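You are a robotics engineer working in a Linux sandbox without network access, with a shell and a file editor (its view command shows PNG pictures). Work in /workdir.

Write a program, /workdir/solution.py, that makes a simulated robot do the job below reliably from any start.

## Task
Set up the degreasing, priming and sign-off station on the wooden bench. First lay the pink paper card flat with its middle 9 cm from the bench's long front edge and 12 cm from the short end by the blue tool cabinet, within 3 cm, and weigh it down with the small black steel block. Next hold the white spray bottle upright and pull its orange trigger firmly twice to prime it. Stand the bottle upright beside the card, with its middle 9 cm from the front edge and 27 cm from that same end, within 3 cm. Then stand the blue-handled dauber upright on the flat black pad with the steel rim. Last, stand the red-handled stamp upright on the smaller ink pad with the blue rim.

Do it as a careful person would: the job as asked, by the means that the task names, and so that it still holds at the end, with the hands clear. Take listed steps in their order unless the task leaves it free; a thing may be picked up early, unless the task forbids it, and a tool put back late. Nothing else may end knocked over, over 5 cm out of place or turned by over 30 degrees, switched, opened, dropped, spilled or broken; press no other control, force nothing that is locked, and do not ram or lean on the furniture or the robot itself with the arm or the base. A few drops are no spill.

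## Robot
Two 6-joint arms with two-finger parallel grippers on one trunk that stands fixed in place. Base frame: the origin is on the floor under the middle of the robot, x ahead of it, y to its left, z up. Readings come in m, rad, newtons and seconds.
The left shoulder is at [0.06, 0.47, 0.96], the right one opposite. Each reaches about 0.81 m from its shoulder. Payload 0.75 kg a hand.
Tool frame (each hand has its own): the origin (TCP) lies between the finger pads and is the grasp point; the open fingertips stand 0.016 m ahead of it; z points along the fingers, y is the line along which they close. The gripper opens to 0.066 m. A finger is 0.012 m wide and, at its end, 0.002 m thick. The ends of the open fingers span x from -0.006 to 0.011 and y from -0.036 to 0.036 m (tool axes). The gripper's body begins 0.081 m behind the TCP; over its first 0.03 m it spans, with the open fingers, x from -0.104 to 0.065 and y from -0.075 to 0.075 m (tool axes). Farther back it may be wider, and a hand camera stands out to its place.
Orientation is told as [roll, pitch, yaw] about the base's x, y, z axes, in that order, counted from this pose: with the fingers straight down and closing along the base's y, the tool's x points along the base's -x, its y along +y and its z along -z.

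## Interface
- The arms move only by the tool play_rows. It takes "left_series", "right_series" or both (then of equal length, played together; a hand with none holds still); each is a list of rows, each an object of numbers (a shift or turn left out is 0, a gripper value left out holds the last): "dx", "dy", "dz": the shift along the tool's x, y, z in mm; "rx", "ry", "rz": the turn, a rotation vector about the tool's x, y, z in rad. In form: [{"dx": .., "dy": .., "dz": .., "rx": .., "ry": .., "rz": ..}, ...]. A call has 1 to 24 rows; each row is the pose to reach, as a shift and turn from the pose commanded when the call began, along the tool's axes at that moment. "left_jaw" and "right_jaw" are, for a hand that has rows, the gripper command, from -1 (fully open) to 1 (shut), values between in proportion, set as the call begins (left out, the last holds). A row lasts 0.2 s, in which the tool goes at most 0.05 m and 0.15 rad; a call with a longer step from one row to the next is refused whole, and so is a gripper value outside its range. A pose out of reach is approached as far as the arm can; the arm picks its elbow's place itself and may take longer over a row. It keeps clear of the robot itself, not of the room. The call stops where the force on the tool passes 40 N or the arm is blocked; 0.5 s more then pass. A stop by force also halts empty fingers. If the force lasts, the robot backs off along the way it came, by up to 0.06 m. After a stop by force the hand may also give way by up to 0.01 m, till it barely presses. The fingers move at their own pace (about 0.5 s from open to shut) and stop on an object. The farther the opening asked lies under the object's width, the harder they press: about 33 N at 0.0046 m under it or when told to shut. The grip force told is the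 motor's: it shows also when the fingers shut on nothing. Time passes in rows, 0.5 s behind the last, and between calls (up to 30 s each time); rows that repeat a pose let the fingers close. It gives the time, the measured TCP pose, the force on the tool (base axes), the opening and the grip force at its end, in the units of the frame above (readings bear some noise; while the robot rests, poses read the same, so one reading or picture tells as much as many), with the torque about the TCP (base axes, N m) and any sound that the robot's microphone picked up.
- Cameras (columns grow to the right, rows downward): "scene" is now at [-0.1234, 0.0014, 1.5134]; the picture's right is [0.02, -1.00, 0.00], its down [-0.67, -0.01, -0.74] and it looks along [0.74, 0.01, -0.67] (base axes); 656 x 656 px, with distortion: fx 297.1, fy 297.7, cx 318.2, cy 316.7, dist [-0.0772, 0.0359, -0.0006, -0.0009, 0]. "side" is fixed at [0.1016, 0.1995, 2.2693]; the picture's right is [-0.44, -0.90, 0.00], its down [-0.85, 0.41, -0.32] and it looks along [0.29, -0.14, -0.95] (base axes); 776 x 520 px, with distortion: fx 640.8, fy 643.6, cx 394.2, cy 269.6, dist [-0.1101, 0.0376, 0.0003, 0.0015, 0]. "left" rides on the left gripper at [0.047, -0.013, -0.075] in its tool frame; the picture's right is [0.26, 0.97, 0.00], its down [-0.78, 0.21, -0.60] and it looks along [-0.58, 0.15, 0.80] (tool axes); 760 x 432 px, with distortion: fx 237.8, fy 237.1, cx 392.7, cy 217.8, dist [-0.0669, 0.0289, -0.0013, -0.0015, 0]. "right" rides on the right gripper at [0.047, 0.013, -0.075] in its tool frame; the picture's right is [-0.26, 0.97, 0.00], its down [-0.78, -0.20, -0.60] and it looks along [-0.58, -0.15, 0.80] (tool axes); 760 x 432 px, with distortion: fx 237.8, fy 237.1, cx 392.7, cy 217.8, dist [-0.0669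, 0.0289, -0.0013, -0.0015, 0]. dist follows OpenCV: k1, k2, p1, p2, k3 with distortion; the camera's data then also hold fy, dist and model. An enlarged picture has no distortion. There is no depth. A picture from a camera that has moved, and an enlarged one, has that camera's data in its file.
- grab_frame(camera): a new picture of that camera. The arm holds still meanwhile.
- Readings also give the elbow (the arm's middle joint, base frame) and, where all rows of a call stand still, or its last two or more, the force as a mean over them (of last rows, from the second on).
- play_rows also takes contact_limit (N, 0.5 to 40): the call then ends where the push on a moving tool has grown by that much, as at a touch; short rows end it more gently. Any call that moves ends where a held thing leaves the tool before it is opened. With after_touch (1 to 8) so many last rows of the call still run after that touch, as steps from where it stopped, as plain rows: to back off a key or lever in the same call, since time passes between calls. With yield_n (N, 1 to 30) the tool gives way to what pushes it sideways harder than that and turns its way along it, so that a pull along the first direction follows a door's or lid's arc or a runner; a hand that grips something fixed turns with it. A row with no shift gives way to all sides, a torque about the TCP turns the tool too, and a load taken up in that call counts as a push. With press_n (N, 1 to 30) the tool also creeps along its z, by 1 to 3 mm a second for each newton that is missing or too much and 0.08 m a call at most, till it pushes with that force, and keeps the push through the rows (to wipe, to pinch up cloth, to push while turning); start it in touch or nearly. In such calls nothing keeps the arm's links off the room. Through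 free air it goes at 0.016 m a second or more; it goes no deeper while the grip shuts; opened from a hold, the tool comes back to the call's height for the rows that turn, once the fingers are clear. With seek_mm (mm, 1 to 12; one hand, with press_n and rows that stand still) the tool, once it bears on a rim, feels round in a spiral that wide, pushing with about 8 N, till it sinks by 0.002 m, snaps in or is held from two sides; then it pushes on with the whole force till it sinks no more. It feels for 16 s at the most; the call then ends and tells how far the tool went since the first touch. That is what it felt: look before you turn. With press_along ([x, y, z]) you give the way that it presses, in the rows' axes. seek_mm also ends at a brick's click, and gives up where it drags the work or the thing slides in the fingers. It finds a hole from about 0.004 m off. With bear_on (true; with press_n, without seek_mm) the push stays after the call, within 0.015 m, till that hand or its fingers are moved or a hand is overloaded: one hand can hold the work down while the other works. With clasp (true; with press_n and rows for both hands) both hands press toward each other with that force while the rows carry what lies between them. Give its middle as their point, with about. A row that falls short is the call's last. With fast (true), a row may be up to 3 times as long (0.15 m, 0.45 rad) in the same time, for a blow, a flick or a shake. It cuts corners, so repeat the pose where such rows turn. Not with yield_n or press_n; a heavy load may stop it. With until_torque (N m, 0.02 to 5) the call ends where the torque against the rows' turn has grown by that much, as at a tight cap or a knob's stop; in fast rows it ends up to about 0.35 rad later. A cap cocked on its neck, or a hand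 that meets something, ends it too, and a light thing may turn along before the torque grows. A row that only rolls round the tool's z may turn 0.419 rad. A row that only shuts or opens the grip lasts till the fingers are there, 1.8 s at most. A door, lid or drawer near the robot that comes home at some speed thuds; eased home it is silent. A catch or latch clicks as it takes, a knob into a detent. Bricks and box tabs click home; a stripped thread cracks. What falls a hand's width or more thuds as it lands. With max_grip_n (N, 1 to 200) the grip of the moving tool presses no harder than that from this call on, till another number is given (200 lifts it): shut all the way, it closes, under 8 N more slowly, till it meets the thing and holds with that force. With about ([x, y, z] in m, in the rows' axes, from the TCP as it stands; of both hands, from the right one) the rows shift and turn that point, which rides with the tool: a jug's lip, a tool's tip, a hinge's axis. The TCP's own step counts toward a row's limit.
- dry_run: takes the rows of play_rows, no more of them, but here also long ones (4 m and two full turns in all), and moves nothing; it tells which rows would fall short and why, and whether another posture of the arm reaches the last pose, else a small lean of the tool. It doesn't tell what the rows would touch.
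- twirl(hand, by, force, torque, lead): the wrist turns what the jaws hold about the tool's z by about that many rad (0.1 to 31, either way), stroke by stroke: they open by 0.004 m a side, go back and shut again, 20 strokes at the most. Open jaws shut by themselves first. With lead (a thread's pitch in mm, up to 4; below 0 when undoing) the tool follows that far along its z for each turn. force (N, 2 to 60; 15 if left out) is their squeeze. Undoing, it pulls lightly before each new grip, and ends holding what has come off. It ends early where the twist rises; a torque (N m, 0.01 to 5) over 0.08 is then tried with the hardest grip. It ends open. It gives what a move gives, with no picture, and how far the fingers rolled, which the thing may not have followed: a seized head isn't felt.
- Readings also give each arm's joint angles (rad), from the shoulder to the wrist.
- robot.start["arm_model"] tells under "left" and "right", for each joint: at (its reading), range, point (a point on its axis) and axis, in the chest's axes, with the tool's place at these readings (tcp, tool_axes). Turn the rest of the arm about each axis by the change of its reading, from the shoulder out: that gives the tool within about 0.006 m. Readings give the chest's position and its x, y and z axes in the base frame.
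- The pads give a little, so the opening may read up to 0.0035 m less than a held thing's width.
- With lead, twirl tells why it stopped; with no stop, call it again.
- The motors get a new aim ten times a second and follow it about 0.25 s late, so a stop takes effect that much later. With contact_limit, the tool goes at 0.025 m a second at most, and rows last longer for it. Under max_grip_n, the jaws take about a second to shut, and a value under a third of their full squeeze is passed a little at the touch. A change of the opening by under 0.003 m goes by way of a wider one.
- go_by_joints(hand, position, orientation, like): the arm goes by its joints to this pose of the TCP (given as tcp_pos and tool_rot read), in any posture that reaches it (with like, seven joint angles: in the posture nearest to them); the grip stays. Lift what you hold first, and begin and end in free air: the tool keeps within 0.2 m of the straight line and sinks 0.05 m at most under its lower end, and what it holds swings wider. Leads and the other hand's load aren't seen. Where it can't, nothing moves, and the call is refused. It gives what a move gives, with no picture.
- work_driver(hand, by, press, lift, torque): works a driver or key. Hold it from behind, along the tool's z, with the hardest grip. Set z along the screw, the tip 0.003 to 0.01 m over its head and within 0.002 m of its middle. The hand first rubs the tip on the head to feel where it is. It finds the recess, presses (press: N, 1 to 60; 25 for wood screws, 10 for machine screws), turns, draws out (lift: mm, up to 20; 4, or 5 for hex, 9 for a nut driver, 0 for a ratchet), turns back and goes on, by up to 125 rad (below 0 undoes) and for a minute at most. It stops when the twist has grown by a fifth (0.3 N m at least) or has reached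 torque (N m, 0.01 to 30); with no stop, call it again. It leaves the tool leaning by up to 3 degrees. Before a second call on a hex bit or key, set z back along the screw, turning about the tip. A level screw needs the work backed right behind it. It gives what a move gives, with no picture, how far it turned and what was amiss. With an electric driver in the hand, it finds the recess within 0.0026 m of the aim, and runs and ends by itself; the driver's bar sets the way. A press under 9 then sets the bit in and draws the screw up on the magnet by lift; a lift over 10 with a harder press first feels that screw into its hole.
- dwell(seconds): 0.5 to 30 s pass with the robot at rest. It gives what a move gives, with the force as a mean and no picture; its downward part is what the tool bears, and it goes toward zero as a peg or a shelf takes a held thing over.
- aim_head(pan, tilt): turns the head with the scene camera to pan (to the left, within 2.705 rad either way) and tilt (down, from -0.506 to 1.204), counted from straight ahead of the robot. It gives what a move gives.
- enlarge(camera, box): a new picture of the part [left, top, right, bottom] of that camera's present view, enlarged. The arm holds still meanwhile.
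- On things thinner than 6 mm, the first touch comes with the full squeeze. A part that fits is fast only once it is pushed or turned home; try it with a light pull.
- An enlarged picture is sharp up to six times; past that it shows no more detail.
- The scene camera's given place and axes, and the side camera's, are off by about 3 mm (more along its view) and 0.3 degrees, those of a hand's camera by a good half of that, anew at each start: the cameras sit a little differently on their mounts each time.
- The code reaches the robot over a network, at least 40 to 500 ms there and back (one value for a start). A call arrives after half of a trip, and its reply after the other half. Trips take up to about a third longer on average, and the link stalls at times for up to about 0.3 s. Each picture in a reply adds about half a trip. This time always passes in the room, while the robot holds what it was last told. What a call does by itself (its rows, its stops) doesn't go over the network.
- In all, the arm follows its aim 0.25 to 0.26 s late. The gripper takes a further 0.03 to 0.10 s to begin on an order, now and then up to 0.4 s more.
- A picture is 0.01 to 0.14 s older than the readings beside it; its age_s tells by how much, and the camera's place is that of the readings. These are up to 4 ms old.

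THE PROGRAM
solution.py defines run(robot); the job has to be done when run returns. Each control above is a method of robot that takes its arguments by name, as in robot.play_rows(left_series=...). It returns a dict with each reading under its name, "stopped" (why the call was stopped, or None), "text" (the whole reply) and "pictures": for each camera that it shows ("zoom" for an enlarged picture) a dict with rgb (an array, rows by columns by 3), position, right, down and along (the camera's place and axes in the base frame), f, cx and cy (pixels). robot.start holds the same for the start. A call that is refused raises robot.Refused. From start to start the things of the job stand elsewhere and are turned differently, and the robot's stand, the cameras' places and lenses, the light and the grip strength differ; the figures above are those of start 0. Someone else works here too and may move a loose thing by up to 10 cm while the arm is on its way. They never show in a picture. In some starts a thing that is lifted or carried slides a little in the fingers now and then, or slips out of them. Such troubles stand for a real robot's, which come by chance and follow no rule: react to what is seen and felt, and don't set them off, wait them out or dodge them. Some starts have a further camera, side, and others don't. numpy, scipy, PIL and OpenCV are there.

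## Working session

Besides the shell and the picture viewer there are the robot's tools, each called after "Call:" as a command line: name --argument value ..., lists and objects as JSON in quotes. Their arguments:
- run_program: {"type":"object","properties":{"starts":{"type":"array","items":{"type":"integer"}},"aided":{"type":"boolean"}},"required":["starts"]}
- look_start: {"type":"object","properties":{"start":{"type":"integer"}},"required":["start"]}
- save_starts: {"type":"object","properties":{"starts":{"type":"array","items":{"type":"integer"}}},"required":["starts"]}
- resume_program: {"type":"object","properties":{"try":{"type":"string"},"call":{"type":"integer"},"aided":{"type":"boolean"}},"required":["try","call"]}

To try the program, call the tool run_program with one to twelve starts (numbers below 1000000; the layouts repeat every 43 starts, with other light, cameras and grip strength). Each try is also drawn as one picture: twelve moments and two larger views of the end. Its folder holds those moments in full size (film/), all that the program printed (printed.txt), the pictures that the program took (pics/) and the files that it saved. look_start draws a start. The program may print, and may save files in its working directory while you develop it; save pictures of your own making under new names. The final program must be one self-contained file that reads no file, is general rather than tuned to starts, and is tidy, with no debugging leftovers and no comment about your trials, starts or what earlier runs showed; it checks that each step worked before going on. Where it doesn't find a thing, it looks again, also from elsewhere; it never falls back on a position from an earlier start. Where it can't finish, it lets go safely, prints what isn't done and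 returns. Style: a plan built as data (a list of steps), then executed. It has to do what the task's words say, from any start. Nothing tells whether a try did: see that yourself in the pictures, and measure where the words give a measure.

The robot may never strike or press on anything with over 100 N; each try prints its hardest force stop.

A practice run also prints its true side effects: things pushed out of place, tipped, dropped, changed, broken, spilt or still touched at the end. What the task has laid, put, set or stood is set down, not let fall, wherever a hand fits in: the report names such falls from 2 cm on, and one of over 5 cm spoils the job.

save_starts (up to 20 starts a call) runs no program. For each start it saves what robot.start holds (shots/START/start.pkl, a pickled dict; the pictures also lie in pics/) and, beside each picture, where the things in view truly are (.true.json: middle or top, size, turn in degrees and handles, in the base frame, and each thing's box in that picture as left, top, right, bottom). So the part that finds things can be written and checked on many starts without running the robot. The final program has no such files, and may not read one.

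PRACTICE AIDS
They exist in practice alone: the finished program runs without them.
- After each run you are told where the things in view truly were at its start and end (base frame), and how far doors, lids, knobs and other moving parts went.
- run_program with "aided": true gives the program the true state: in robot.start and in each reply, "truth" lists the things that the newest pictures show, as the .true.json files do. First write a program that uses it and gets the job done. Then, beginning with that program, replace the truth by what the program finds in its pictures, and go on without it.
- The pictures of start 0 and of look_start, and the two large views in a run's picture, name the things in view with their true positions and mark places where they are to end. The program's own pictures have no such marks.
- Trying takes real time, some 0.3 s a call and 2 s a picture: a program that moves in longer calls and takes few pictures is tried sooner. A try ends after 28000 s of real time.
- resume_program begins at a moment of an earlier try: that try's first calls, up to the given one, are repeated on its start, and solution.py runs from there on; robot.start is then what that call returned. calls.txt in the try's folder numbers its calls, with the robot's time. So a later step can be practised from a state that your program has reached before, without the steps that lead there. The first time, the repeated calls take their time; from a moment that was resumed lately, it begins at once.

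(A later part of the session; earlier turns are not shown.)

Call:
run_program --starts '[214,215,216,217,218,219,220,221,222,223,224,225]' --aided false

```text
start 214: the program ran to its end; ended at 261 s after 144 calls; force stops 0; side effects: none; picture: runs/040_start214/film.png
truly, at the start (base frame, m): index card middle [0.388, -0.112, 0.901], turned 180.0 degrees; fitting bench top top [0.68, 0.85, 0.9], turned -90.0 degrees; setting block middle [0.38, -0.32, 0.912], turned 180.0 degrees; spray bottle middle [0.414, 0.069, 1.035], turned 90.0 degrees; spray bottle trigger middle [0.414, 0.033, 1.125], turned to -0.0 degrees (shut 0.0, open 20.0); primer dauber middle [0.382, 0.401, 0.942], turned 59.0 degrees; primer pad middle [0.457, 0.262, 0.909], turned -81.0 degrees; rubber stamp middle [0.586, -0.322, 0.939], turned -33.0 degrees; ink pad middle [0.565, -0.194, 0.907], turned 88.0 degrees; warming oven door middle [0.661, -0.134, 1.215], turned to 0.0 degrees (shut 0.0, open 110.0); measuring jug middle [0.63, 0.24, 0.972], turned 20.0 degrees; warming oven heat dial middle [0.644, -0.24, 0.972], turned to -0.0 degrees (shut 0.0, open 270.0)
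truly, at the end (base frame, m): index card middle [0.419, -0.23, 0.901], turned 180.0 degrees; fitting bench top top [0.68, 0.85, 0.9], turned -90.0 degrees; setting block middle [0.42, -0.231, 0.915], turned -180.0 degrees; spray bottle middle [0.429, -0.103, 1.035], turned 98.0 degrees; spray bottle trigger middle [0.434, -0.139, 1.125], turned to -0.0 degrees (shut 0.0, open 20.0); primer dauber middle [0.457, 0.258, 0.961], turned 89.0 degrees; primer pad middle [0.457, 0.262, 0.909], turned -81.0 degrees; rubber stamp middle [0.566, -0.193, 0.953], turned -23.0 degrees; ink pad middle [0.565, -0.194, 0.907], turned 88.0 degrees; plastic cup middle [0.45, 0.56, 0.95], turned 180.0 degrees; kitchen scale tare button middle [0.414, 0.725, 0.919], slid to -0.0 (shut 0.0, open 0.002); adhesive nozzle middle [0.59, 0.505, 0.93], turned 180.0 degrees; kitchen scale middle [0.5, 0.78, 0.909], turned -90.0 degrees; adhesive nozzle middle [0.62, 0.585, 0.93], turned 180.0 degrees
truly, parts that move: spray bottle trigger turns from 0 (shut) to 20 (open) degrees: -0 at the start, -0 to 20 on the way, -0 at the end; warming oven door turns from 0 (shut) to 110 (open) degrees: 0 at the start, 0 to 0 on the way, 0 at the end; warming oven heat dial turns from 0 (shut) to 270 (open) degrees: -0 at the start, -0 to -0 on the way, -0 at the end; kitchen scale tare button slides from 0 (shut) to 2 (open) mm: -0 at the start, -0 to -0 on the way, -0 at the end; right fitting bench drawer slides from 0 (shut) to 465 (open) mm: 0 at the start, 0 to 0 on the way, 0 at the end
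Planning anew: the card is not where it was.
All steps are done.

start 215: the program ran to its end; ended at 251 s after 145 calls; force stops 0; side effects: none; picture: runs/040_start215/film.png
truly, at the start (base frame, m): index card middle [0.465, -0.085, 0.901], turned -180.0 degrees; fitting bench top top [0.73, 0.85, 0.9], turned -90.0 degrees; setting block middle [0.451, -0.327, 0.912], turned 18.0 degrees; spray bottle middle [0.418, 0.055, 1.035], turned 90.0 degrees; spray bottle trigger middle [0.418, 0.019, 1.125], turned to -0.0 degrees (shut 0.0, open 20.0); primer dauber middle [0.421, 0.372, 0.942], turned 98.0 degrees; primer pad middle [0.513, 0.131, 0.909], turned -98.0 degrees; rubber stamp middle [0.581, -0.167, 0.939], turned 151.0 degrees; ink pad middle [0.597, -0.247, 0.907], turned 176.0 degrees
truly, at the end (base frame, m): index card middle [0.468, -0.234, 0.901], turned 180.0 degrees; fitting bench top top [0.73, 0.85, 0.9], turned -90.0 degrees; setting block middle [0.467, -0.235, 0.915], turned 32.0 degrees; spray bottle middle [0.473, -0.072, 1.035], turned 100.0 degrees; spray bottle trigger middle [0.479, -0.109, 1.125], turned to -0.0 degrees (shut 0.0, open 20.0); primer dauber middle [0.512, 0.129, 0.961], turned 83.0 degrees; primer pad middle [0.513, 0.131, 0.909], turned -98.0 degrees; rubber stamp middle [0.597, -0.242, 0.953], turned 150.0 degrees; ink pad middle [0.597, -0.246, 0.907], turned 176.0 degrees; plastic cup middle [0.5, 0.56, 0.95], turned -180.0 degrees; kitchen scale tare button middle [0.464, 0.725, 0.919], slid to -0.0 (shut 0.0, open 0.002); kitchen scale middle [0.55, 0.78, 0.909], turned -90.0 degrees; adhesive nozzle middle [0.64, 0.505, 0.93], turned -180.0 degrees
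truly, parts that move: spray bottle trigger turns from 0 (shut) to 20 (open) degrees: -0 at the start, -0 to 20 on the way, -0 at the end; kitchen scale tare button slides from 0 (shut) to 2 (open) mm: -0 at the start, -0 to -0 on the way, -0 at the end; warming oven heat dial turns from 0 (shut) to 270 (open) degrees: -0 at the start, -0 to -0 on the way, -0 at the end; warming oven door turns from 0 (shut) to 110 (open) degrees: 0 at the start, 0 to 0 on the way, 0 at the end; right fitting bench drawer slides from 0 (shut) to 465 (open) mm: 0 at the start, 0 to 0 on the way, 0 at the end
All steps are done.

start 216: the program ran to its end; ended at 277 s after 177 calls; force stops 0; side effects: none; picture: runs/040_start216/film.png
truly, at the start (base frame, m): index card middle [0.453, -0.12, 0.901], turned 180.0 degrees; fitting bench top top [0.73, 0.8, 0.9], turned -90.0 degrees; setting block middle [0.468, -0.384, 0.912], turned 99.0 degrees; spray bottle middle [0.42, 0.026, 1.035], turned 90.0 degrees; spray bottle trigger middle [0.42, -0.01, 1.125], turned to -0.0 degrees (shut 0.0, open 20.0); primer dauber middle [0.415, 0.284, 0.942], turned -39.0 degrees; primer pad middle [0.425, 0.164, 0.909], turned 166.0 degrees; rubber stamp middle [0.541, -0.332, 0.939], turned -132.0 degrees; ink pad middle [0.641, -0.298, 0.907], turned 49.0 degrees; warming oven door middle [0.711, -0.184, 1.215], turned to 0.0 degrees (shut 0.0, open 110.0); warming oven heat dial middle [0.694, -0.29, 0.972], turned to -0.0 degrees (shut 0.0, open 270.0); measuring jug middle [0.68, 0.19, 0.972], turned 20.0 degrees
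truly, at the end (base frame, m): index card middle [0.462, -0.275, 0.901], turned 178.0 degrees; fitting bench top top [0.73, 0.8, 0.9], turned -90.0 degrees; setting block middle [0.463, -0.273, 0.915], turned -92.0 degrees; spray bottle middle [0.474, -0.117, 1.035], turned 112.0 degrees; spray bottle trigger middle [0.488, -0.151, 1.125], turned to -0.0 degrees (shut 0.0, open 20.0); primer dauber middle [0.424, 0.16, 0.961], turned -13.0 degrees; primer pad middle [0.425, 0.164, 0.909], turned 166.0 degrees; rubber stamp middle [0.644, -0.297, 0.953], turned -107.0 degrees; ink pad middle [0.642, -0.298, 0.907], turned 49.0 degrees; plastic cup middle [0.5, 0.51, 0.95], turned 180.0 degrees; kitchen scale tare button middle [0.464, 0.675, 0.919], slid to -0.0 (shut 0.0, open 0.002); kitchen scale middle [0.55, 0.73, 0.909], turned -90.0 degrees; adhesive nozzle middle [0.64, 0.455, 0.93], turned 180.0 degrees
truly, parts that move: spray bottle trigger turns from 0 (shut) to 20 (open) degrees: -0 at the start, -0 to 20 on the way, -0 at the end; warming oven door turns from 0 (shut) to 110 (open) degrees: 0 at the start, 0 to 0 on the way, 0 at the end; warming oven heat dial turns from 0 (shut) to 270 (open) degrees: -0 at the start, -0 to -0 on the way, -0 at the end; kitchen scale tare button slides from 0 (shut) to 2 (open) mm: -0 at the start, -0 to -0 on the way, -0 at the end; right fitting bench drawer slides from 0 (shut) to 465 (open) mm: 0 at the start, 0 to 0 on the way, 0 at the end
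All steps are done.

start 217: the program ran to its end; ended at 252 s after 157 calls; force stops 0; side effects: none; picture: runs/040_start217/film.png
truly, at the start (base frame, m): index card middle [0.427, -0.094, 0.901], turned -180.0 degrees; fitting bench top top [0.73, 0.95, 0.9], turned -90.0 degrees; setting block middle [0.43, -0.22, 0.912], turned -180.0 degrees; spray bottle middle [0.446, 0.175, 1.035], turned 90.0 degrees; spray bottle trigger middle [0.446, 0.139, 1.125], turned to -0.0 degrees (shut 0.0, open 20.0); primer dauber middle [0.42, 0.398, 0.942], turned 171.0 degrees; primer pad middle [0.478, 0.306, 0.909], turned 89.0 degrees; rubber stamp middle [0.666, -0.221, 0.939], turned 128.0 degrees; ink pad middle [0.63, 0.02, 0.907], turned -25.0 degrees; measuring jug middle [0.68, 0.34, 0.972], turned 20.0 degrees
truly, at the end (base frame, m): index card middle [0.469, -0.127, 0.901], turned -180.0 degrees; fitting bench top top [0.73, 0.95, 0.9], turned -90.0 degrees; setting block middle [0.472, -0.125, 0.915], turned -178.0 degrees; spray bottle middle [0.468, 0.022, 1.035], turned 87.0 degrees; spray bottle trigger middle [0.466, -0.015, 1.125], turned to -0.0 degrees (shut 0.0, open 20.0); primer dauber middle [0.479, 0.305, 0.961], turned 100.0 degrees; primer pad middle [0.478, 0.306, 0.909], turned 89.0 degrees; rubber stamp middle [0.623, 0.015, 0.953], turned 158.0 degrees; ink pad middle [0.63, 0.02, 0.907], turned -25.0 degrees; plastic cup middle [0.5, 0.66, 0.95], turned -180.0 degrees; kitchen scale tare button middle [0.464, 0.825, 0.919], slid to -0.0 (shut 0.0, open 0.002); adhesive nozzle middle [0.64, 0.605, 0.93], turned -180.0 degrees
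truly, parts that move: spray bottle trigger turns from 0 (shut) to 20 (open) degrees: -0 at the start, -0 to 20 on the way, -0 at the end; kitchen scale tare button slides from 0 (shut) to 2 (open) mm: -0 at the start, -0 to -0 on the way, -0 at the end; warming oven heat dial turns from 0 (shut) to 270 (open) degrees: -0 at the start, -0 to -0 on the way, -0 at the end; warming oven door turns from 0 (shut) to 110 (open) degrees: 0 at the start, 0 to 0 on the way, 0 at the end; right fitting bench drawer slides from 0 (shut) to 465 (open) mm: 0 at the start, 0 to 0 on the way, 0 at the end
All steps are done.

start 218: the program ran to its end; ended at 269 s after 167 calls; force stops 0; side effects: none; picture: runs/040_start218/film.png
truly, at the start (base frame, m): index card middle [0.433, -0.183, 0.901], turned 180.0 degrees; fitting bench top top [0.73, 0.85, 0.9], turned -90.0 degrees; setting block middle [0.434, -0.329, 0.912], turned 13.0 degrees; spray bottle middle [0.415, -0.012, 1.035], turned 90.0 degrees; spray bottle trigger middle [0.415, -0.048, 1.125], turned to -0.0 degrees (shut 0.0, open 20.0); primer dauber middle [0.428, 0.43, 0.942], turned -35.0 degrees; primer pad middle [0.413, 0.222, 0.909], turned -87.0 degrees; rubber stamp middle [0.428, -0.265, 0.939], turned -10.0 degrees; ink pad middle [0.64, -0.232, 0.907], turned 170.0 degrees; warming oven door middle [0.711, -0.134, 1.215], turned to 0.0 degrees (shut 0.0, open 110.0); warming oven heat dial middle [0.694, -0.24, 0.972], turned to -0.0 degrees (shut 0.0, open 270.0)
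truly, at the end (base frame, m): index card middle [0.47, -0.228, 0.901], turned -179.0 degrees; fitting bench top top [0.73, 0.85, 0.9], turned -90.0 degrees; setting block middle [0.469, -0.227, 0.915], turned -30.0 degrees; spray bottle middle [0.47, -0.069, 1.035], turned 95.0 degrees; spray bottle trigger middle [0.473, -0.105, 1.125], turned to -0.0 degrees (shut 0.0, open 20.0); primer dauber middle [0.414, 0.219, 0.961], turned -85.0 degrees; primer pad middle [0.413, 0.222, 0.909], turned -87.0 degrees; rubber stamp middle [0.634, -0.231, 0.953], turned -12.0 degrees; ink pad middle [0.641, -0.232, 0.907], turned 170.0 degrees; plastic cup middle [0.5, 0.56, 0.95], turned 180.0 degrees; kitchen scale tare button middle [0.464, 0.725, 0.919], slid to -0.0 (shut 0.0, open 0.002); kitchen scale middle [0.55, 0.78, 0.909], turned -90.0 degrees; adhesive nozzle middle [0.64, 0.505, 0.93], turned 180.0 degrees
truly, parts that move: spray bottle trigger turns from 0 (shut) to 20 (open) degrees: -0 at the start, -0 to 20 on the way, -0 at the end; warming oven door turns from 0 (shut) to 110 (open) degrees: 0 at the start, 0 to 0 on the way, 0 at the end; warming oven heat dial turns from 0 (shut) to 270 (open) degrees: -0 at the start, -0 to -0 on the way, -0 at the end; kitchen scale tare button slides from 0 (shut) to 2 (open) mm: -0 at the start, -0 to -0 on the way, -0 at the end; right fitting bench drawer slides from 0 (shut) to 465 (open) mm: 0 at the start, 0 to 0 on the way, 0 at the end
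All steps are done.

start 219: the program ran to its end; ended at 51 s after 26 calls; force stops 0; side effects: none; picture: runs/040_start219/film.png
truly, at the start (base frame, m): index card middle [0.498, -0.083, 0.901], turned 180.0 degrees; fitting bench top top [0.78, 0.85, 0.9], turned -90.0 degrees; setting block middle [0.48, -0.32, 0.912], turned 180.0 degrees; spray bottle middle [0.549, 0.03, 1.035], turned 90.0 degrees; spray bottle trigger middle [0.549, -0.006, 1.125], turned to -0.0 degrees (shut 0.0, open 20.0); primer dauber middle [0.477, 0.299, 0.942], turned -64.0 degrees; primer pad middle [0.56, 0.226, 0.909], turned -93.0 degrees; rubber stamp middle [0.721, -0.313, 0.939], turned -128.0 degrees; ink pad middle [0.548, -0.237, 0.907], turned -78.0 degrees; plastic cup middle [0.55, 0.56, 0.95], turned 180.0 degrees; kitchen scale tare button middle [0.514, 0.725, 0.919], slid to -0.0 (shut 0.0, open 0.002); adhesive nozzle middle [0.69, 0.505, 0.93], turned 180.0 degrees; adhesive nozzle middle [0.72, 0.585, 0.93], turned 180.0 degrees; sponge middle [0.75, 0.4, 0.916]; measuring jug middle [0.73, 0.24, 0.972], turned 20.0 degrees; kitchen scale middle [0.6, 0.78, 0.909], turned -90.0 degrees
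truly, at the end (base frame, m): index card middle [0.498, -0.083, 0.901], turned 180.0 degrees; fitting bench top top [0.78, 0.85, 0.9], turned -90.0 degrees; setting block middle [0.48, -0.32, 0.912], turned 180.0 degrees; spray bottle middle [0.549, 0.03, 1.035], turned 90.0 degrees; spray bottle trigger middle [0.549, -0.006, 1.125], turned to -0.0 degrees (shut 0.0, open 20.0); primer dauber middle [0.477, 0.299, 0.942], turned -64.0 degrees; primer pad middle [0.56, 0.226, 0.909], turned -93.0 degrees; rubber stamp middle [0.721, -0.313, 0.939], turned -128.0 degrees; ink pad middle [0.6, -0.207, 0.907], turned -76.0 degrees; plastic cup middle [0.55, 0.56, 0.95], turned 180.0 degrees; kitchen scale tare button middle [0.514, 0.725, 0.919], slid to -0.0 (shut 0.0, open 0.002)
truly, parts that move: spray bottle trigger turns from 0 (shut) to 20 (open) degrees: -0 at the start, -0 to -0 on the way, -0 at the end; kitchen scale tare button slides from 0 (shut) to 2 (open) mm: -0 at the start, -0 to -0 on the way, -0 at the end; warming oven door turns from 0 (shut) to 110 (open) degrees: 0 at the start, 0 to 0 on the way, 0 at the end; warming oven heat dial turns from 0 (shut) to 270 (open) degrees: -0 at the start, -0 to -0 on the way, -0 at the end; right fitting bench drawer slides from 0 (shut) to 465 (open) mm: 0 at the start, 0 to 0 on the way, 0 at the end
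Planning anew: the ink pad is not where it was.
Setback: no spot was found to set the ink pad aside.
Setback: no spot was found to set the ink pad aside.
Setback: no spot was found to set the ink pad aside.
Setback: no spot was found to set the ink pad aside.
Stopping: there were too many setbacks.
Not done: lay the card at its place; weigh the card down with the block; hold the bottle upright and pull its trigger twice; stand the bottle beside the card; stand the dauber on the primer pad; stand the stamp on the ink pad.

start 220: the program ran to its end; ended at 412 s after 219 calls; force stops 0; side effects: none; picture: runs/040_start220/film.png
truly, at the start (base frame, m): index card middle [0.507, -0.148, 0.901], turned -180.0 degrees; fitting bench top top [0.78, 0.8, 0.9], turned -90.0 degrees; setting block middle [0.48, -0.37, 0.912], turned -180.0 degrees; spray bottle middle [0.468, 0.069, 1.035], turned 90.0 degrees; spray bottle trigger middle [0.468, 0.033, 1.125], turned to -0.0 degrees (shut 0.0, open 20.0); primer dauber middle [0.581, 0.343, 0.942], turned 39.0 degrees; primer pad middle [0.54, 0.21, 0.909], turned -69.0 degrees; rubber stamp middle [0.713, -0.347, 0.939], turned 36.0 degrees; ink pad middle [0.55, -0.285, 0.907], turned 74.0 degrees; plastic cup middle [0.55, 0.51, 0.95], turned -180.0 degrees; kitchen scale tare button middle [0.514, 0.675, 0.919], slid to -0.0 (shut 0.0, open 0.002)
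truly, at the end (base frame, m): index card middle [0.501, -0.28, 0.901], turned 180.0 degrees; fitting bench top top [0.78, 0.8, 0.9], turned -90.0 degrees; setting block middle [0.487, -0.283, 0.915], turned -121.0 degrees; spray bottle middle [0.522, -0.135, 1.035], turned 108.0 degrees; spray bottle trigger middle [0.533, -0.169, 1.125], turned to -0.0 degrees (shut 0.0, open 20.0); primer dauber middle [0.539, 0.21, 0.961], turned 69.0 degrees; primer pad middle [0.54, 0.21, 0.909], turned -69.0 degrees; rubber stamp middle [0.591, -0.282, 0.954], turned 69.0 degrees; ink pad middle [0.59, -0.282, 0.908], turned 83.0 degrees; plastic cup middle [0.55, 0.51, 0.95], turned -180.0 degrees; kitchen scale tare button middle [0.514, 0.675, 0.919], slid to -0.0 (shut 0.0, open 0.002)
truly, parts that move: spray bottle trigger turns from 0 (shut) to 20 (open) degrees: -0 at the start, -0 to 20 on the way, -0 at the end; kitchen scale tare button slides from 0 (shut) to 2 (open) mm: -0 at the start, -0 to -0 on the way, -0 at the end; warming oven door turns from 0 (shut) to 110 (open) degrees: 0 at the start, 0 to 0 on the way, 0 at the end; warming oven heat dial turns from 0 (shut) to 270 (open) degrees: -0 at the start, -0 to -0 on the way, -0 at the end; right fitting bench drawer slides from 0 (shut) to 465 (open) mm: 0 at the start, 0 to 0 on the way, 0 at the end
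Setback: something is in the way of the right hand.
All steps are done.

start 221: the program ran to its end; ended at 335 s after 203 calls; force stops 0; side effects: none; picture: runs/040_start221/film.png
truly, at the start (base frame, m): index card middle [0.456, -0.005, 0.901], turned 180.0 degrees; fitting bench top top [0.73, 0.9, 0.9], turned -90.0 degrees; setting block middle [0.495, -0.278, 0.912], turned 165.0 degrees; spray bottle middle [0.498, 0.101, 1.035], turned 90.0 degrees; spray bottle trigger middle [0.498, 0.065, 1.125], turned to -0.0 degrees (shut 0.0, open 20.0); primer dauber middle [0.493, 0.5, 0.942], turned -115.0 degrees; primer pad middle [0.474, 0.284, 0.909], turned 160.0 degrees; rubber stamp middle [0.614, -0.228, 0.939], turned -39.0 degrees; ink pad middle [0.478, -0.165, 0.907], turned -140.0 degrees
truly, at the end (base frame, m): index card middle [0.451, -0.183, 0.901], turned -179.0 degrees; fitting bench top top [0.73, 0.9, 0.9], turned -90.0 degrees; setting block middle [0.441, -0.194, 0.915], turned 123.0 degrees; spray bottle middle [0.474, -0.024, 1.035], turned 97.0 degrees; spray bottle trigger middle [0.479, -0.06, 1.125], turned to -0.0 degrees (shut 0.0, open 20.0); primer dauber middle [0.472, 0.282, 0.961], turned 155.0 degrees; primer pad middle [0.474, 0.284, 0.909], turned 160.0 degrees; rubber stamp middle [0.485, -0.118, 0.954], turned 24.0 degrees; ink pad middle [0.483, -0.128, 0.909], turned -122.0 degrees; plastic cup middle [0.5, 0.61, 0.95], turned 180.0 degrees; kitchen scale tare button middle [0.464, 0.775, 0.919], slid to -0.0 (shut 0.0, open 0.002); adhesive nozzle middle [0.64, 0.555, 0.93], turned 180.0 degrees
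truly, parts that move: spray bottle trigger turns from 0 (shut) to 20 (open) degrees: -0 at the start, -0 to 20 on the way, -0 at the end; kitchen scale tare button slides from 0 (shut) to 2 (open) mm: -0 at the start, -0 to -0 on the way, -0 at the end; warming oven heat dial turns from 0 (shut) to 270 (open) degrees: -0 at the start, -0 to -0 on the way, -0 at the end; warming oven door turns from 0 (shut) to 110 (open) degrees: 0 at the start, 0 to 0 on the way, 0 at the end; right fitting bench drawer slides from 0 (shut) to 465 (open) mm: 0 at the start, 0 to 0 on the way, 0 at the end
Planning anew: the ink pad is not where it was.
All steps are done.

start 222: the program ran to its end; ended at 218 s after 141 calls; force stops 0; side effects: none; picture: runs/040_start222/film.png
truly, at the start (base frame, m): index card middle [0.44, -0.139, 0.901], turned -180.0 degrees; fitting bench top top [0.73, 0.85, 0.9], turned -90.0 degrees; setting block middle [0.465, -0.337, 0.912], turned -4.0 degrees; spray bottle middle [0.485, 0.002, 1.035], turned 90.0 degrees; spray bottle trigger middle [0.485, -0.034, 1.125], turned to -0.0 degrees (shut 0.0, open 20.0); primer dauber middle [0.511, 0.341, 0.942], turned -62.0 degrees; primer pad middle [0.49, 0.165, 0.909], turned -59.0 degrees; rubber stamp middle [0.618, -0.246, 0.939], turned -27.0 degrees; ink pad middle [0.636, -0.077, 0.907], turned -23.0 degrees; warming oven door middle [0.711, -0.134, 1.215], turned to 0.0 degrees (shut 0.0, open 110.0); warming oven heat dial middle [0.694, -0.24, 0.972], turned to -0.0 degrees (shut 0.0, open 270.0)
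truly, at the end (base frame, m): index card middle [0.469, -0.231, 0.901], turned 180.0 degrees; fitting bench top top [0.73, 0.85, 0.9], turned -90.0 degrees; setting block middle [0.471, -0.228, 0.915], turned -1.0 degrees; spray bottle middle [0.467, -0.071, 1.035], turned 83.0 degrees; spray bottle trigger middle [0.462, -0.108, 1.125], turned to -0.0 degrees (shut 0.0, open 20.0); primer dauber middle [0.488, 0.161, 0.961], turned -67.0 degrees; primer pad middle [0.49, 0.165, 0.909], turned -59.0 degrees; rubber stamp middle [0.637, -0.076, 0.953], turned -22.0 degrees; ink pad middle [0.636, -0.077, 0.907], turned -23.0 degrees; plastic cup middle [0.5, 0.56, 0.95], turned -180.0 degrees; kitchen scale tare button middle [0.464, 0.725, 0.919], slid to -0.0 (shut 0.0, open 0.002); kitchen scale middle [0.55, 0.78, 0.909], turned -90.0 degrees; adhesive nozzle middle [0.64, 0.505, 0.93], turned -180.0 degrees
truly, parts that move: spray bottle trigger turns from 0 (shut) to 20 (open) degrees: -0 at the start, -0 to 20 on the way, -0 at the end; warming oven door turns from 0 (shut) to 110 (open) degrees: 0 at the start, 0 to 0 on the way, 0 at the end; warming oven heat dial turns from 0 (shut) to 270 (open) degrees: -0 at the start, -0 to -0 on the way, -0 at the end; kitchen scale tare button slides from 0 (shut) to 2 (open) mm: -0 at the start, -0 to -0 on the way, -0 at the end; right fitting bench drawer slides from 0 (shut) to 465 (open) mm: 0 at the start, 0 to 0 on the way, 0 at the end
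All steps are done.

start 223: the program ran to its end; ended at 326 s after 185 calls; force stops 0; side effects: none; picture: runs/040_start223/film.png
truly, at the start (base frame, m): index card middle [0.567, -0.18, 0.901], turned -180.0 degrees; fitting bench top top [0.83, 0.75, 0.9], turned -90.0 degrees; setting block middle [0.53, -0.42, 0.912], turned -180.0 degrees; spray bottle middle [0.522, -0.082, 1.035], turned 90.0 degrees; spray bottle trigger middle [0.522, -0.118, 1.125], turned to -0.0 degrees (shut 0.0, open 20.0); primer dauber middle [0.544, 0.274, 0.942], turned 59.0 degrees; primer pad middle [0.572, 0.152, 0.909], turned -117.0 degrees; rubber stamp middle [0.565, -0.301, 0.939], turned 125.0 degrees; ink pad middle [0.733, -0.234, 0.907], turned -83.0 degrees; plastic cup middle [0.6, 0.46, 0.95], turned -180.0 degrees; kitchen scale tare button middle [0.564, 0.625, 0.919], slid to -0.0 (shut 0.0, open 0.002); kitchen scale middle [0.65, 0.68, 0.909], turned -90.0 degrees; adhesive nozzle middle [0.74, 0.405, 0.93], turned -180.0 degrees; adhesive nozzle middle [0.77, 0.485, 0.93], turned -180.0 degrees
truly, at the end (base frame, m): index card middle [0.571, -0.329, 0.901], turned -178.0 degrees; fitting bench top top [0.83, 0.75, 0.9], turned -90.0 degrees; setting block middle [0.574, -0.33, 0.915], turned 152.0 degrees; spray bottle middle [0.567, -0.185, 1.035], turned 81.0 degrees; spray bottle trigger middle [0.561, -0.221, 1.125], turned to -0.0 degrees (shut 0.0, open 20.0); primer dauber middle [0.569, 0.151, 0.961], turned 66.0 degrees; primer pad middle [0.572, 0.152, 0.909], turned -117.0 degrees; rubber stamp middle [0.733, -0.232, 0.953], turned 129.0 degrees; ink pad middle [0.733, -0.234, 0.907], turned -83.0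 degrees; kitchen scale tare button middle [0.564, 0.625, 0.919], slid to -0.0 (shut 0.0, open 0.002); plastic cup middle [0.6, 0.46, 0.95], turned -180.0 degrees
truly, parts that move: spray bottle trigger turns from 0 (shut) to 20 (open) degrees: -0 at the start, -0 to 20 on the way, -0 at the end; kitchen scale tare button slides from 0 (shut) to 2 (open) mm: -0 at the start, -0 to -0 on the way, -0 at the end; warming oven heat dial turns from 0 (shut) to 270 (open) degrees: -0 at the start, -0 to -0 on the way, -0 at the end; warming oven door turns from 0 (shut) to 110 (open) degrees: 0 at the start, 0 to 0 on the way, 0 at the end; right fitting bench drawer slides from 0 (shut) to 465 (open) mm: 0 at the start, 0 to 0 on the way, 0 at the end
All steps are done.

start 224: the program ran to its end; ended at 373 s after 183 calls; force stops 0; side effects: none; picture: runs/040_start224/film.png
truly, at the start (base frame, m): index card middle [0.434, -0.218, 0.901], turned -180.0 degrees; fitting bench top top [0.73, 0.75, 0.9], turned -90.0 degrees; setting block middle [0.43, -0.42, 0.912], turned -180.0 degrees; spray bottle middle [0.427, -0.023, 1.035], turned 90.0 degrees; spray bottle trigger middle [0.427, -0.059, 1.125], turned to -0.0 degrees (shut 0.0, open 20.0); primer dauber middle [0.487, 0.369, 0.942], turned 170.0 degrees; primer pad middle [0.451, 0.137, 0.909], turned -49.0 degrees; rubber stamp middle [0.409, -0.353, 0.939], turned 79.0 degrees; ink pad middle [0.558, -0.408, 0.907], turned -74.0 degrees; plastic cup middle [0.5, 0.46, 0.95], turned -180.0 degrees; kitchen scale tare button middle [0.464, 0.625, 0.919], slid to -0.0 (shut 0.0, open 0.002); adhesive nozzle middle [0.64, 0.405, 0.93], turned -180.0 degrees; kitchen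 scale middle [0.55, 0.68, 0.909], turned -90.0 degrees; adhesive nozzle middle [0.67, 0.485, 0.93], turned -180.0 degrees; sponge middle [0.7, 0.3, 0.916]; adhesive nozzle middle [0.745, 0.43, 0.93], turned -180.0 degrees
truly, at the end (base frame, m): index card middle [0.464, -0.323, 0.901], turned -178.0 degrees; fitting bench top top [0.73, 0.75, 0.9], turned -90.0 degrees; setting block middle [0.465, -0.325, 0.915], turned -179.0 degrees; spray bottle middle [0.47, -0.18, 1.035], turned 91.0 degrees; spray bottle trigger middle [0.471, -0.217, 1.125], turned to -0.0 degrees (shut 0.0, open 20.0); primer dauber middle [0.451, 0.137, 0.961], turned 128.0 degrees; primer pad middle [0.451, 0.137, 0.909], turned -49.0 degrees; rubber stamp middle [0.562, -0.406, 0.953], turned 107.0 degrees; ink pad middle [0.559, -0.407, 0.907], turned -74.0 degrees; plastic cup middle [0.5, 0.46, 0.95], turned -180.0 degrees; kitchen scale tare button middle [0.464, 0.625, 0.919], slid to -0.0 (shut 0.0, open 0.002); kitchen scale middle [0.55, 0.68, 0.909], turned -90.0 degrees
truly, parts that move: spray bottle trigger turns from 0 (shut) to 20 (open) degrees: -0 at the start, -0 to 20 on the way, -0 at the end; kitchen scale tare button slides from 0 (shut) to 2 (open) mm: -0 at the start, -0 to -0 on the way, -0 at the end; warming oven door turns from 0 (shut) to 110 (open) degrees: 0 at the start, 0 to 0 on the way, 0 at the end; warming oven heat dial turns from 0 (shut) to 270 (open) degrees: -0 at the start, -0 to -0 on the way, -0 at the end; right fitting bench drawer slides from 0 (shut) to 465 (open) mm: 0 at the start, 0 to 0 on the way, 0 at the end
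All steps are done.

start 225: the program ran to its end; ended at 349 s after 183 calls; force stops 0; side effects: none; picture: runs/040_start225/film.png
truly, at the start (base frame, m): index card middle [0.434, -0.118, 0.901], turned 180.0 degrees; fitting bench top top [0.73, 0.85, 0.9], turned -90.0 degrees; setting block middle [0.452, -0.328, 0.912], turned 0.0 degrees; spray bottle middle [0.459, -0.001, 1.035], turned 90.0 degrees; spray bottle trigger middle [0.459, -0.037, 1.125], turned to -0.0 degrees (shut 0.0, open 20.0); primer dauber middle [0.548, 0.402, 0.942], turned 69.0 degrees; primer pad middle [0.432, 0.185, 0.909], turned -53.0 degrees; rubber stamp middle [0.48, -0.215, 0.939], turned 24.0 degrees; ink pad middle [0.614, -0.239, 0.907], turned 4.0 degrees; warming oven door middle [0.711, -0.134, 1.215], turned to 0.0 degrees (shut 0.0, open 110.0); warming oven heat dial middle [0.694, -0.24, 0.972], turned to -0.0 degrees (shut 0.0, open 270.0)
truly, at the end (base frame, m): index card middle [0.467, -0.229, 0.901], turned 180.0 degrees; fitting bench top top [0.73, 0.85, 0.9], turned -90.0 degrees; setting block middle [0.471, -0.227, 0.915], turned 1.0 degrees; spray bottle middle [0.47, -0.083, 1.035], turned 93.0 degrees; spray bottle trigger middle [0.471, -0.12, 1.125], turned to -0.0 degrees (shut 0.0, open 20.0); primer dauber middle [0.431, 0.183, 0.961], turned 97.0 degrees; primer pad middle [0.432, 0.185, 0.909], turned -53.0 degrees; rubber stamp middle [0.617, -0.238, 0.953], turned 2.0 degrees; ink pad middle [0.615, -0.239, 0.907], turned 5.0 degrees; plastic cup middle [0.5, 0.56, 0.95], turned 180.0 degrees; kitchen scale tare button middle [0.464, 0.725, 0.919], slid to -0.0 (shut 0.0, open 0.002); adhesive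 nozzle middle [0.64, 0.505, 0.93], turned 180.0 degrees; kitchen scale middle [0.55, 0.78, 0.909], turned -90.0 degrees
truly, parts that move: spray bottle trigger turns from 0 (shut) to 20 (open) degrees: -0 at the start, -0 to 20 on the way, -0 at the end; warming oven door turns from 0 (shut) to 110 (open) degrees: 0 at the start, 0 to 0 on the way, 0 at the end; warming oven heat dial turns from 0 (shut) to 270 (open) degrees: -0 at the start, -0 to -0 on the way, -0 at the end; kitchen scale tare button slides from 0 (shut) to 2 (open) mm: -0 at the start, -0 to -0 on the way, -0 at the end; right fitting bench drawer slides from 0 (shut) to 465 (open) mm: 0 at the start, 0 to 0 on the way, 0 at the end
All steps are done.
```

View /workdir/runs/040_start219/film.png

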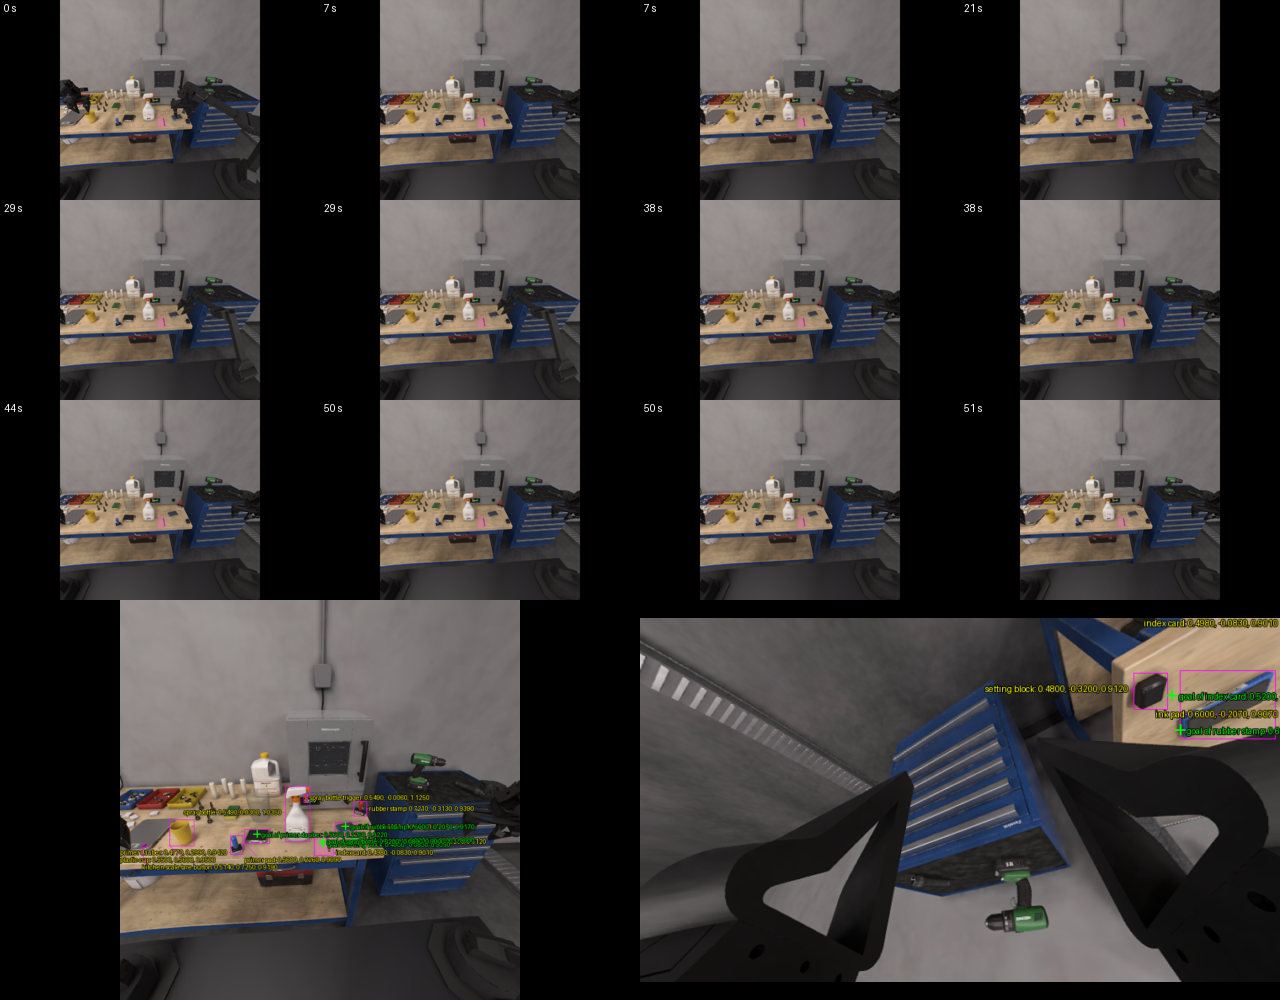

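```bash
cd /workdir; cat runs/040_start219/printed.txt; cat runs/040_start219/calls.txt | cut -c1-160; ls runs/040_start219/pics; ls dev; cat dev/build.sh; wc -l dev/*.py
```

```text
Planning anew: the ink pad is not where it was.
Setback: no spot was found to set the ink pad aside.
Setback: no spot was found to set the ink pad aside.
Setback: no spot was found to set the ink pad aside.
Setback: no spot was found to set the ink pad aside.
Stopping: there were too many setbacks.
Not done: lay the card at its place; weigh the card down with the block; hold the bottle upright and pull its trigger twice; stand the bottle beside the card; stand the dauber on the primer pad; stand the stamp on the ink pad.
1 2.0 s play_rows
2 6.5 s play_rows
3 6.8 s enlarge
4 7.6 s enlarge
5 8.1 s enlarge
6 8.6 s enlarge
7 9.1 s enlarge
8 20.6 s grab_frame
9 24.4 s play_rows
10 24.7 s grab_frame
11 29.1 s play_rows
12 29.5 s grab_frame
13 30.8 s enlarge
14 37.6 s play_rows
15 37.9 s enlarge
16 38.4 s enlarge
17 38.9 s enlarge
18 39.4 s enlarge
19 44.1 s enlarge
20 44.5 s enlarge
21 45.0 s enlarge
22 45.5 s enlarge
23 49.4 s enlarge
24 49.9 s enlarge
25 50.3 s enlarge
26 50.8 s enlarge
000_left.json
000_left.png
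000_right.json
000_right.png
000_scene.json
000_scene.png
000_side.json
000_side.png
004_zoom.json
004_zoom.png
005_zoom.json
005_zoom.png
006_zoom.json
006_zoom.png
007_zoom.json
007_zoom.png
008_zoom.json
008_zoom.png
009_right.json
009_right.png
012_right.json
012_right.png
015_right.json
015_right.png
016_zoom.json
016_zoom.png
019_zoom.json
019_zoom.png
020_zoom.json
020_zoom.png
021_zoom.json
021_zoom.png
022_zoom.json
022_zoom.png
023_zoom.json
023_zoom.png
025_zoom.json
025_zoom.png
026_zoom.json
026_zoom.png
027_zoom.json
027_zoom.png
028_zoom.json
028_zoom.png
030_zoom.json
030_zoom.png
031_zoom.json
031_zoom.png
032_zoom.json
032_zoom.png
base0.py
build.sh
dbg.py
ed.py
err1.py
kin0.py
lag.py
lag2.py
lib.py
looks.py
m1.py
mf.py
mont.py
ov1.py
ov2.py
ov3.py
p0_head.py
p1_geom.py
p2_view.py
p3_things.py
p4_arm.py
p5_room.py
p6_handle.py
p7_steps.py
reg1.py
reg2.py
regs.pkl
t1.py
t10.py
t11.py
t12.py
t13.py
t14.py
t15.py
t16.py
t17.py
t18.py
t19.py
t2.py
t20.py
t21.py
t22.py
t23.py
t24.py
t25.py
t26.py
t27.py
t28.py
t29.py
t3.py
t30.py
t31.py
t32.py
t33.py
t34.py
t35.py
t36.py
t37.py
t38.py
t39.py
t4.py
t5.py
t6.py
t7.py
t8.py
t9.py
tr.sh
tr2.sh
x1.py
x2.py
x3.py
x4.py
x5.py
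x6.py
x7.py
#!/bin/bash
# usage: build.sh [extra files appended after the parts]
cd /workdir; cat dev/p[0-9]_*.py "$@" > solution.py; python3 -c "import ast;ast.parse(open('solution.py').read())"
    44 dev/base0.py
    94 dev/dbg.py
     5 dev/ed.py
    29 dev/err1.py
    35 dev/kin0.py
    11 dev/lag.py
    23 dev/lag2.py
    20 dev/lib.py
    14 dev/looks.py
    18 dev/m1.py
     2 dev/mf.py
    12 dev/mont.py
    22 dev/ov1.py
    26 dev/ov2.py
    19 dev/ov3.py
    40 dev/p0_head.py
    93 dev/p1_geom.py
   228 dev/p2_view.py
   264 dev/p3_things.py
   332 dev/p4_arm.py
   325 dev/p5_room.py
   381 dev/p6_handle.py
   308 dev/p7_steps.py
    16 dev/reg1.py
    20 dev/reg2.py
    10 dev/t1.py
    15 dev/t10.py
    15 dev/t11.py
    20 dev/t12.py
    30 dev/t13.py
    45 dev/t14.py
    29 dev/t15.py
     3 dev/t16.py
    26 dev/t17.py
    22 dev/t18.py
    15 dev/t19.py
    29 dev/t2.py
    16 dev/t20.py
    16 dev/t21.py
    23 dev/t22.py
    33 dev/t23.py
    10 dev/t24.py
    20 dev/t25.py
    10 dev/t26.py
    20 dev/t27.py
     9 dev/t28.py
    13 dev/t29.py
    24 dev/t3.py
    20 dev/t30.py
    21 dev/t31.py
    34 dev/t32.py
    13 dev/t33.py
    28 dev/t34.py
     8 dev/t35.py
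    16 dev/t36.py
    23 dev/t37.py
    21 dev/t38.py
     7 dev/t39.py
     9 dev/t4.py
    13 dev/t5.py
    12 dev/t6.py
    44 dev/t7.py
    24 dev/t8.py
    34 dev/t9.py
    49 dev/x1.py
    19 dev/x2.py
    39 dev/x3.py
    37 dev/x4.py
    42 dev/x5.py
    19 dev/x6.py
     7 dev/x7.py
  3373 total
```

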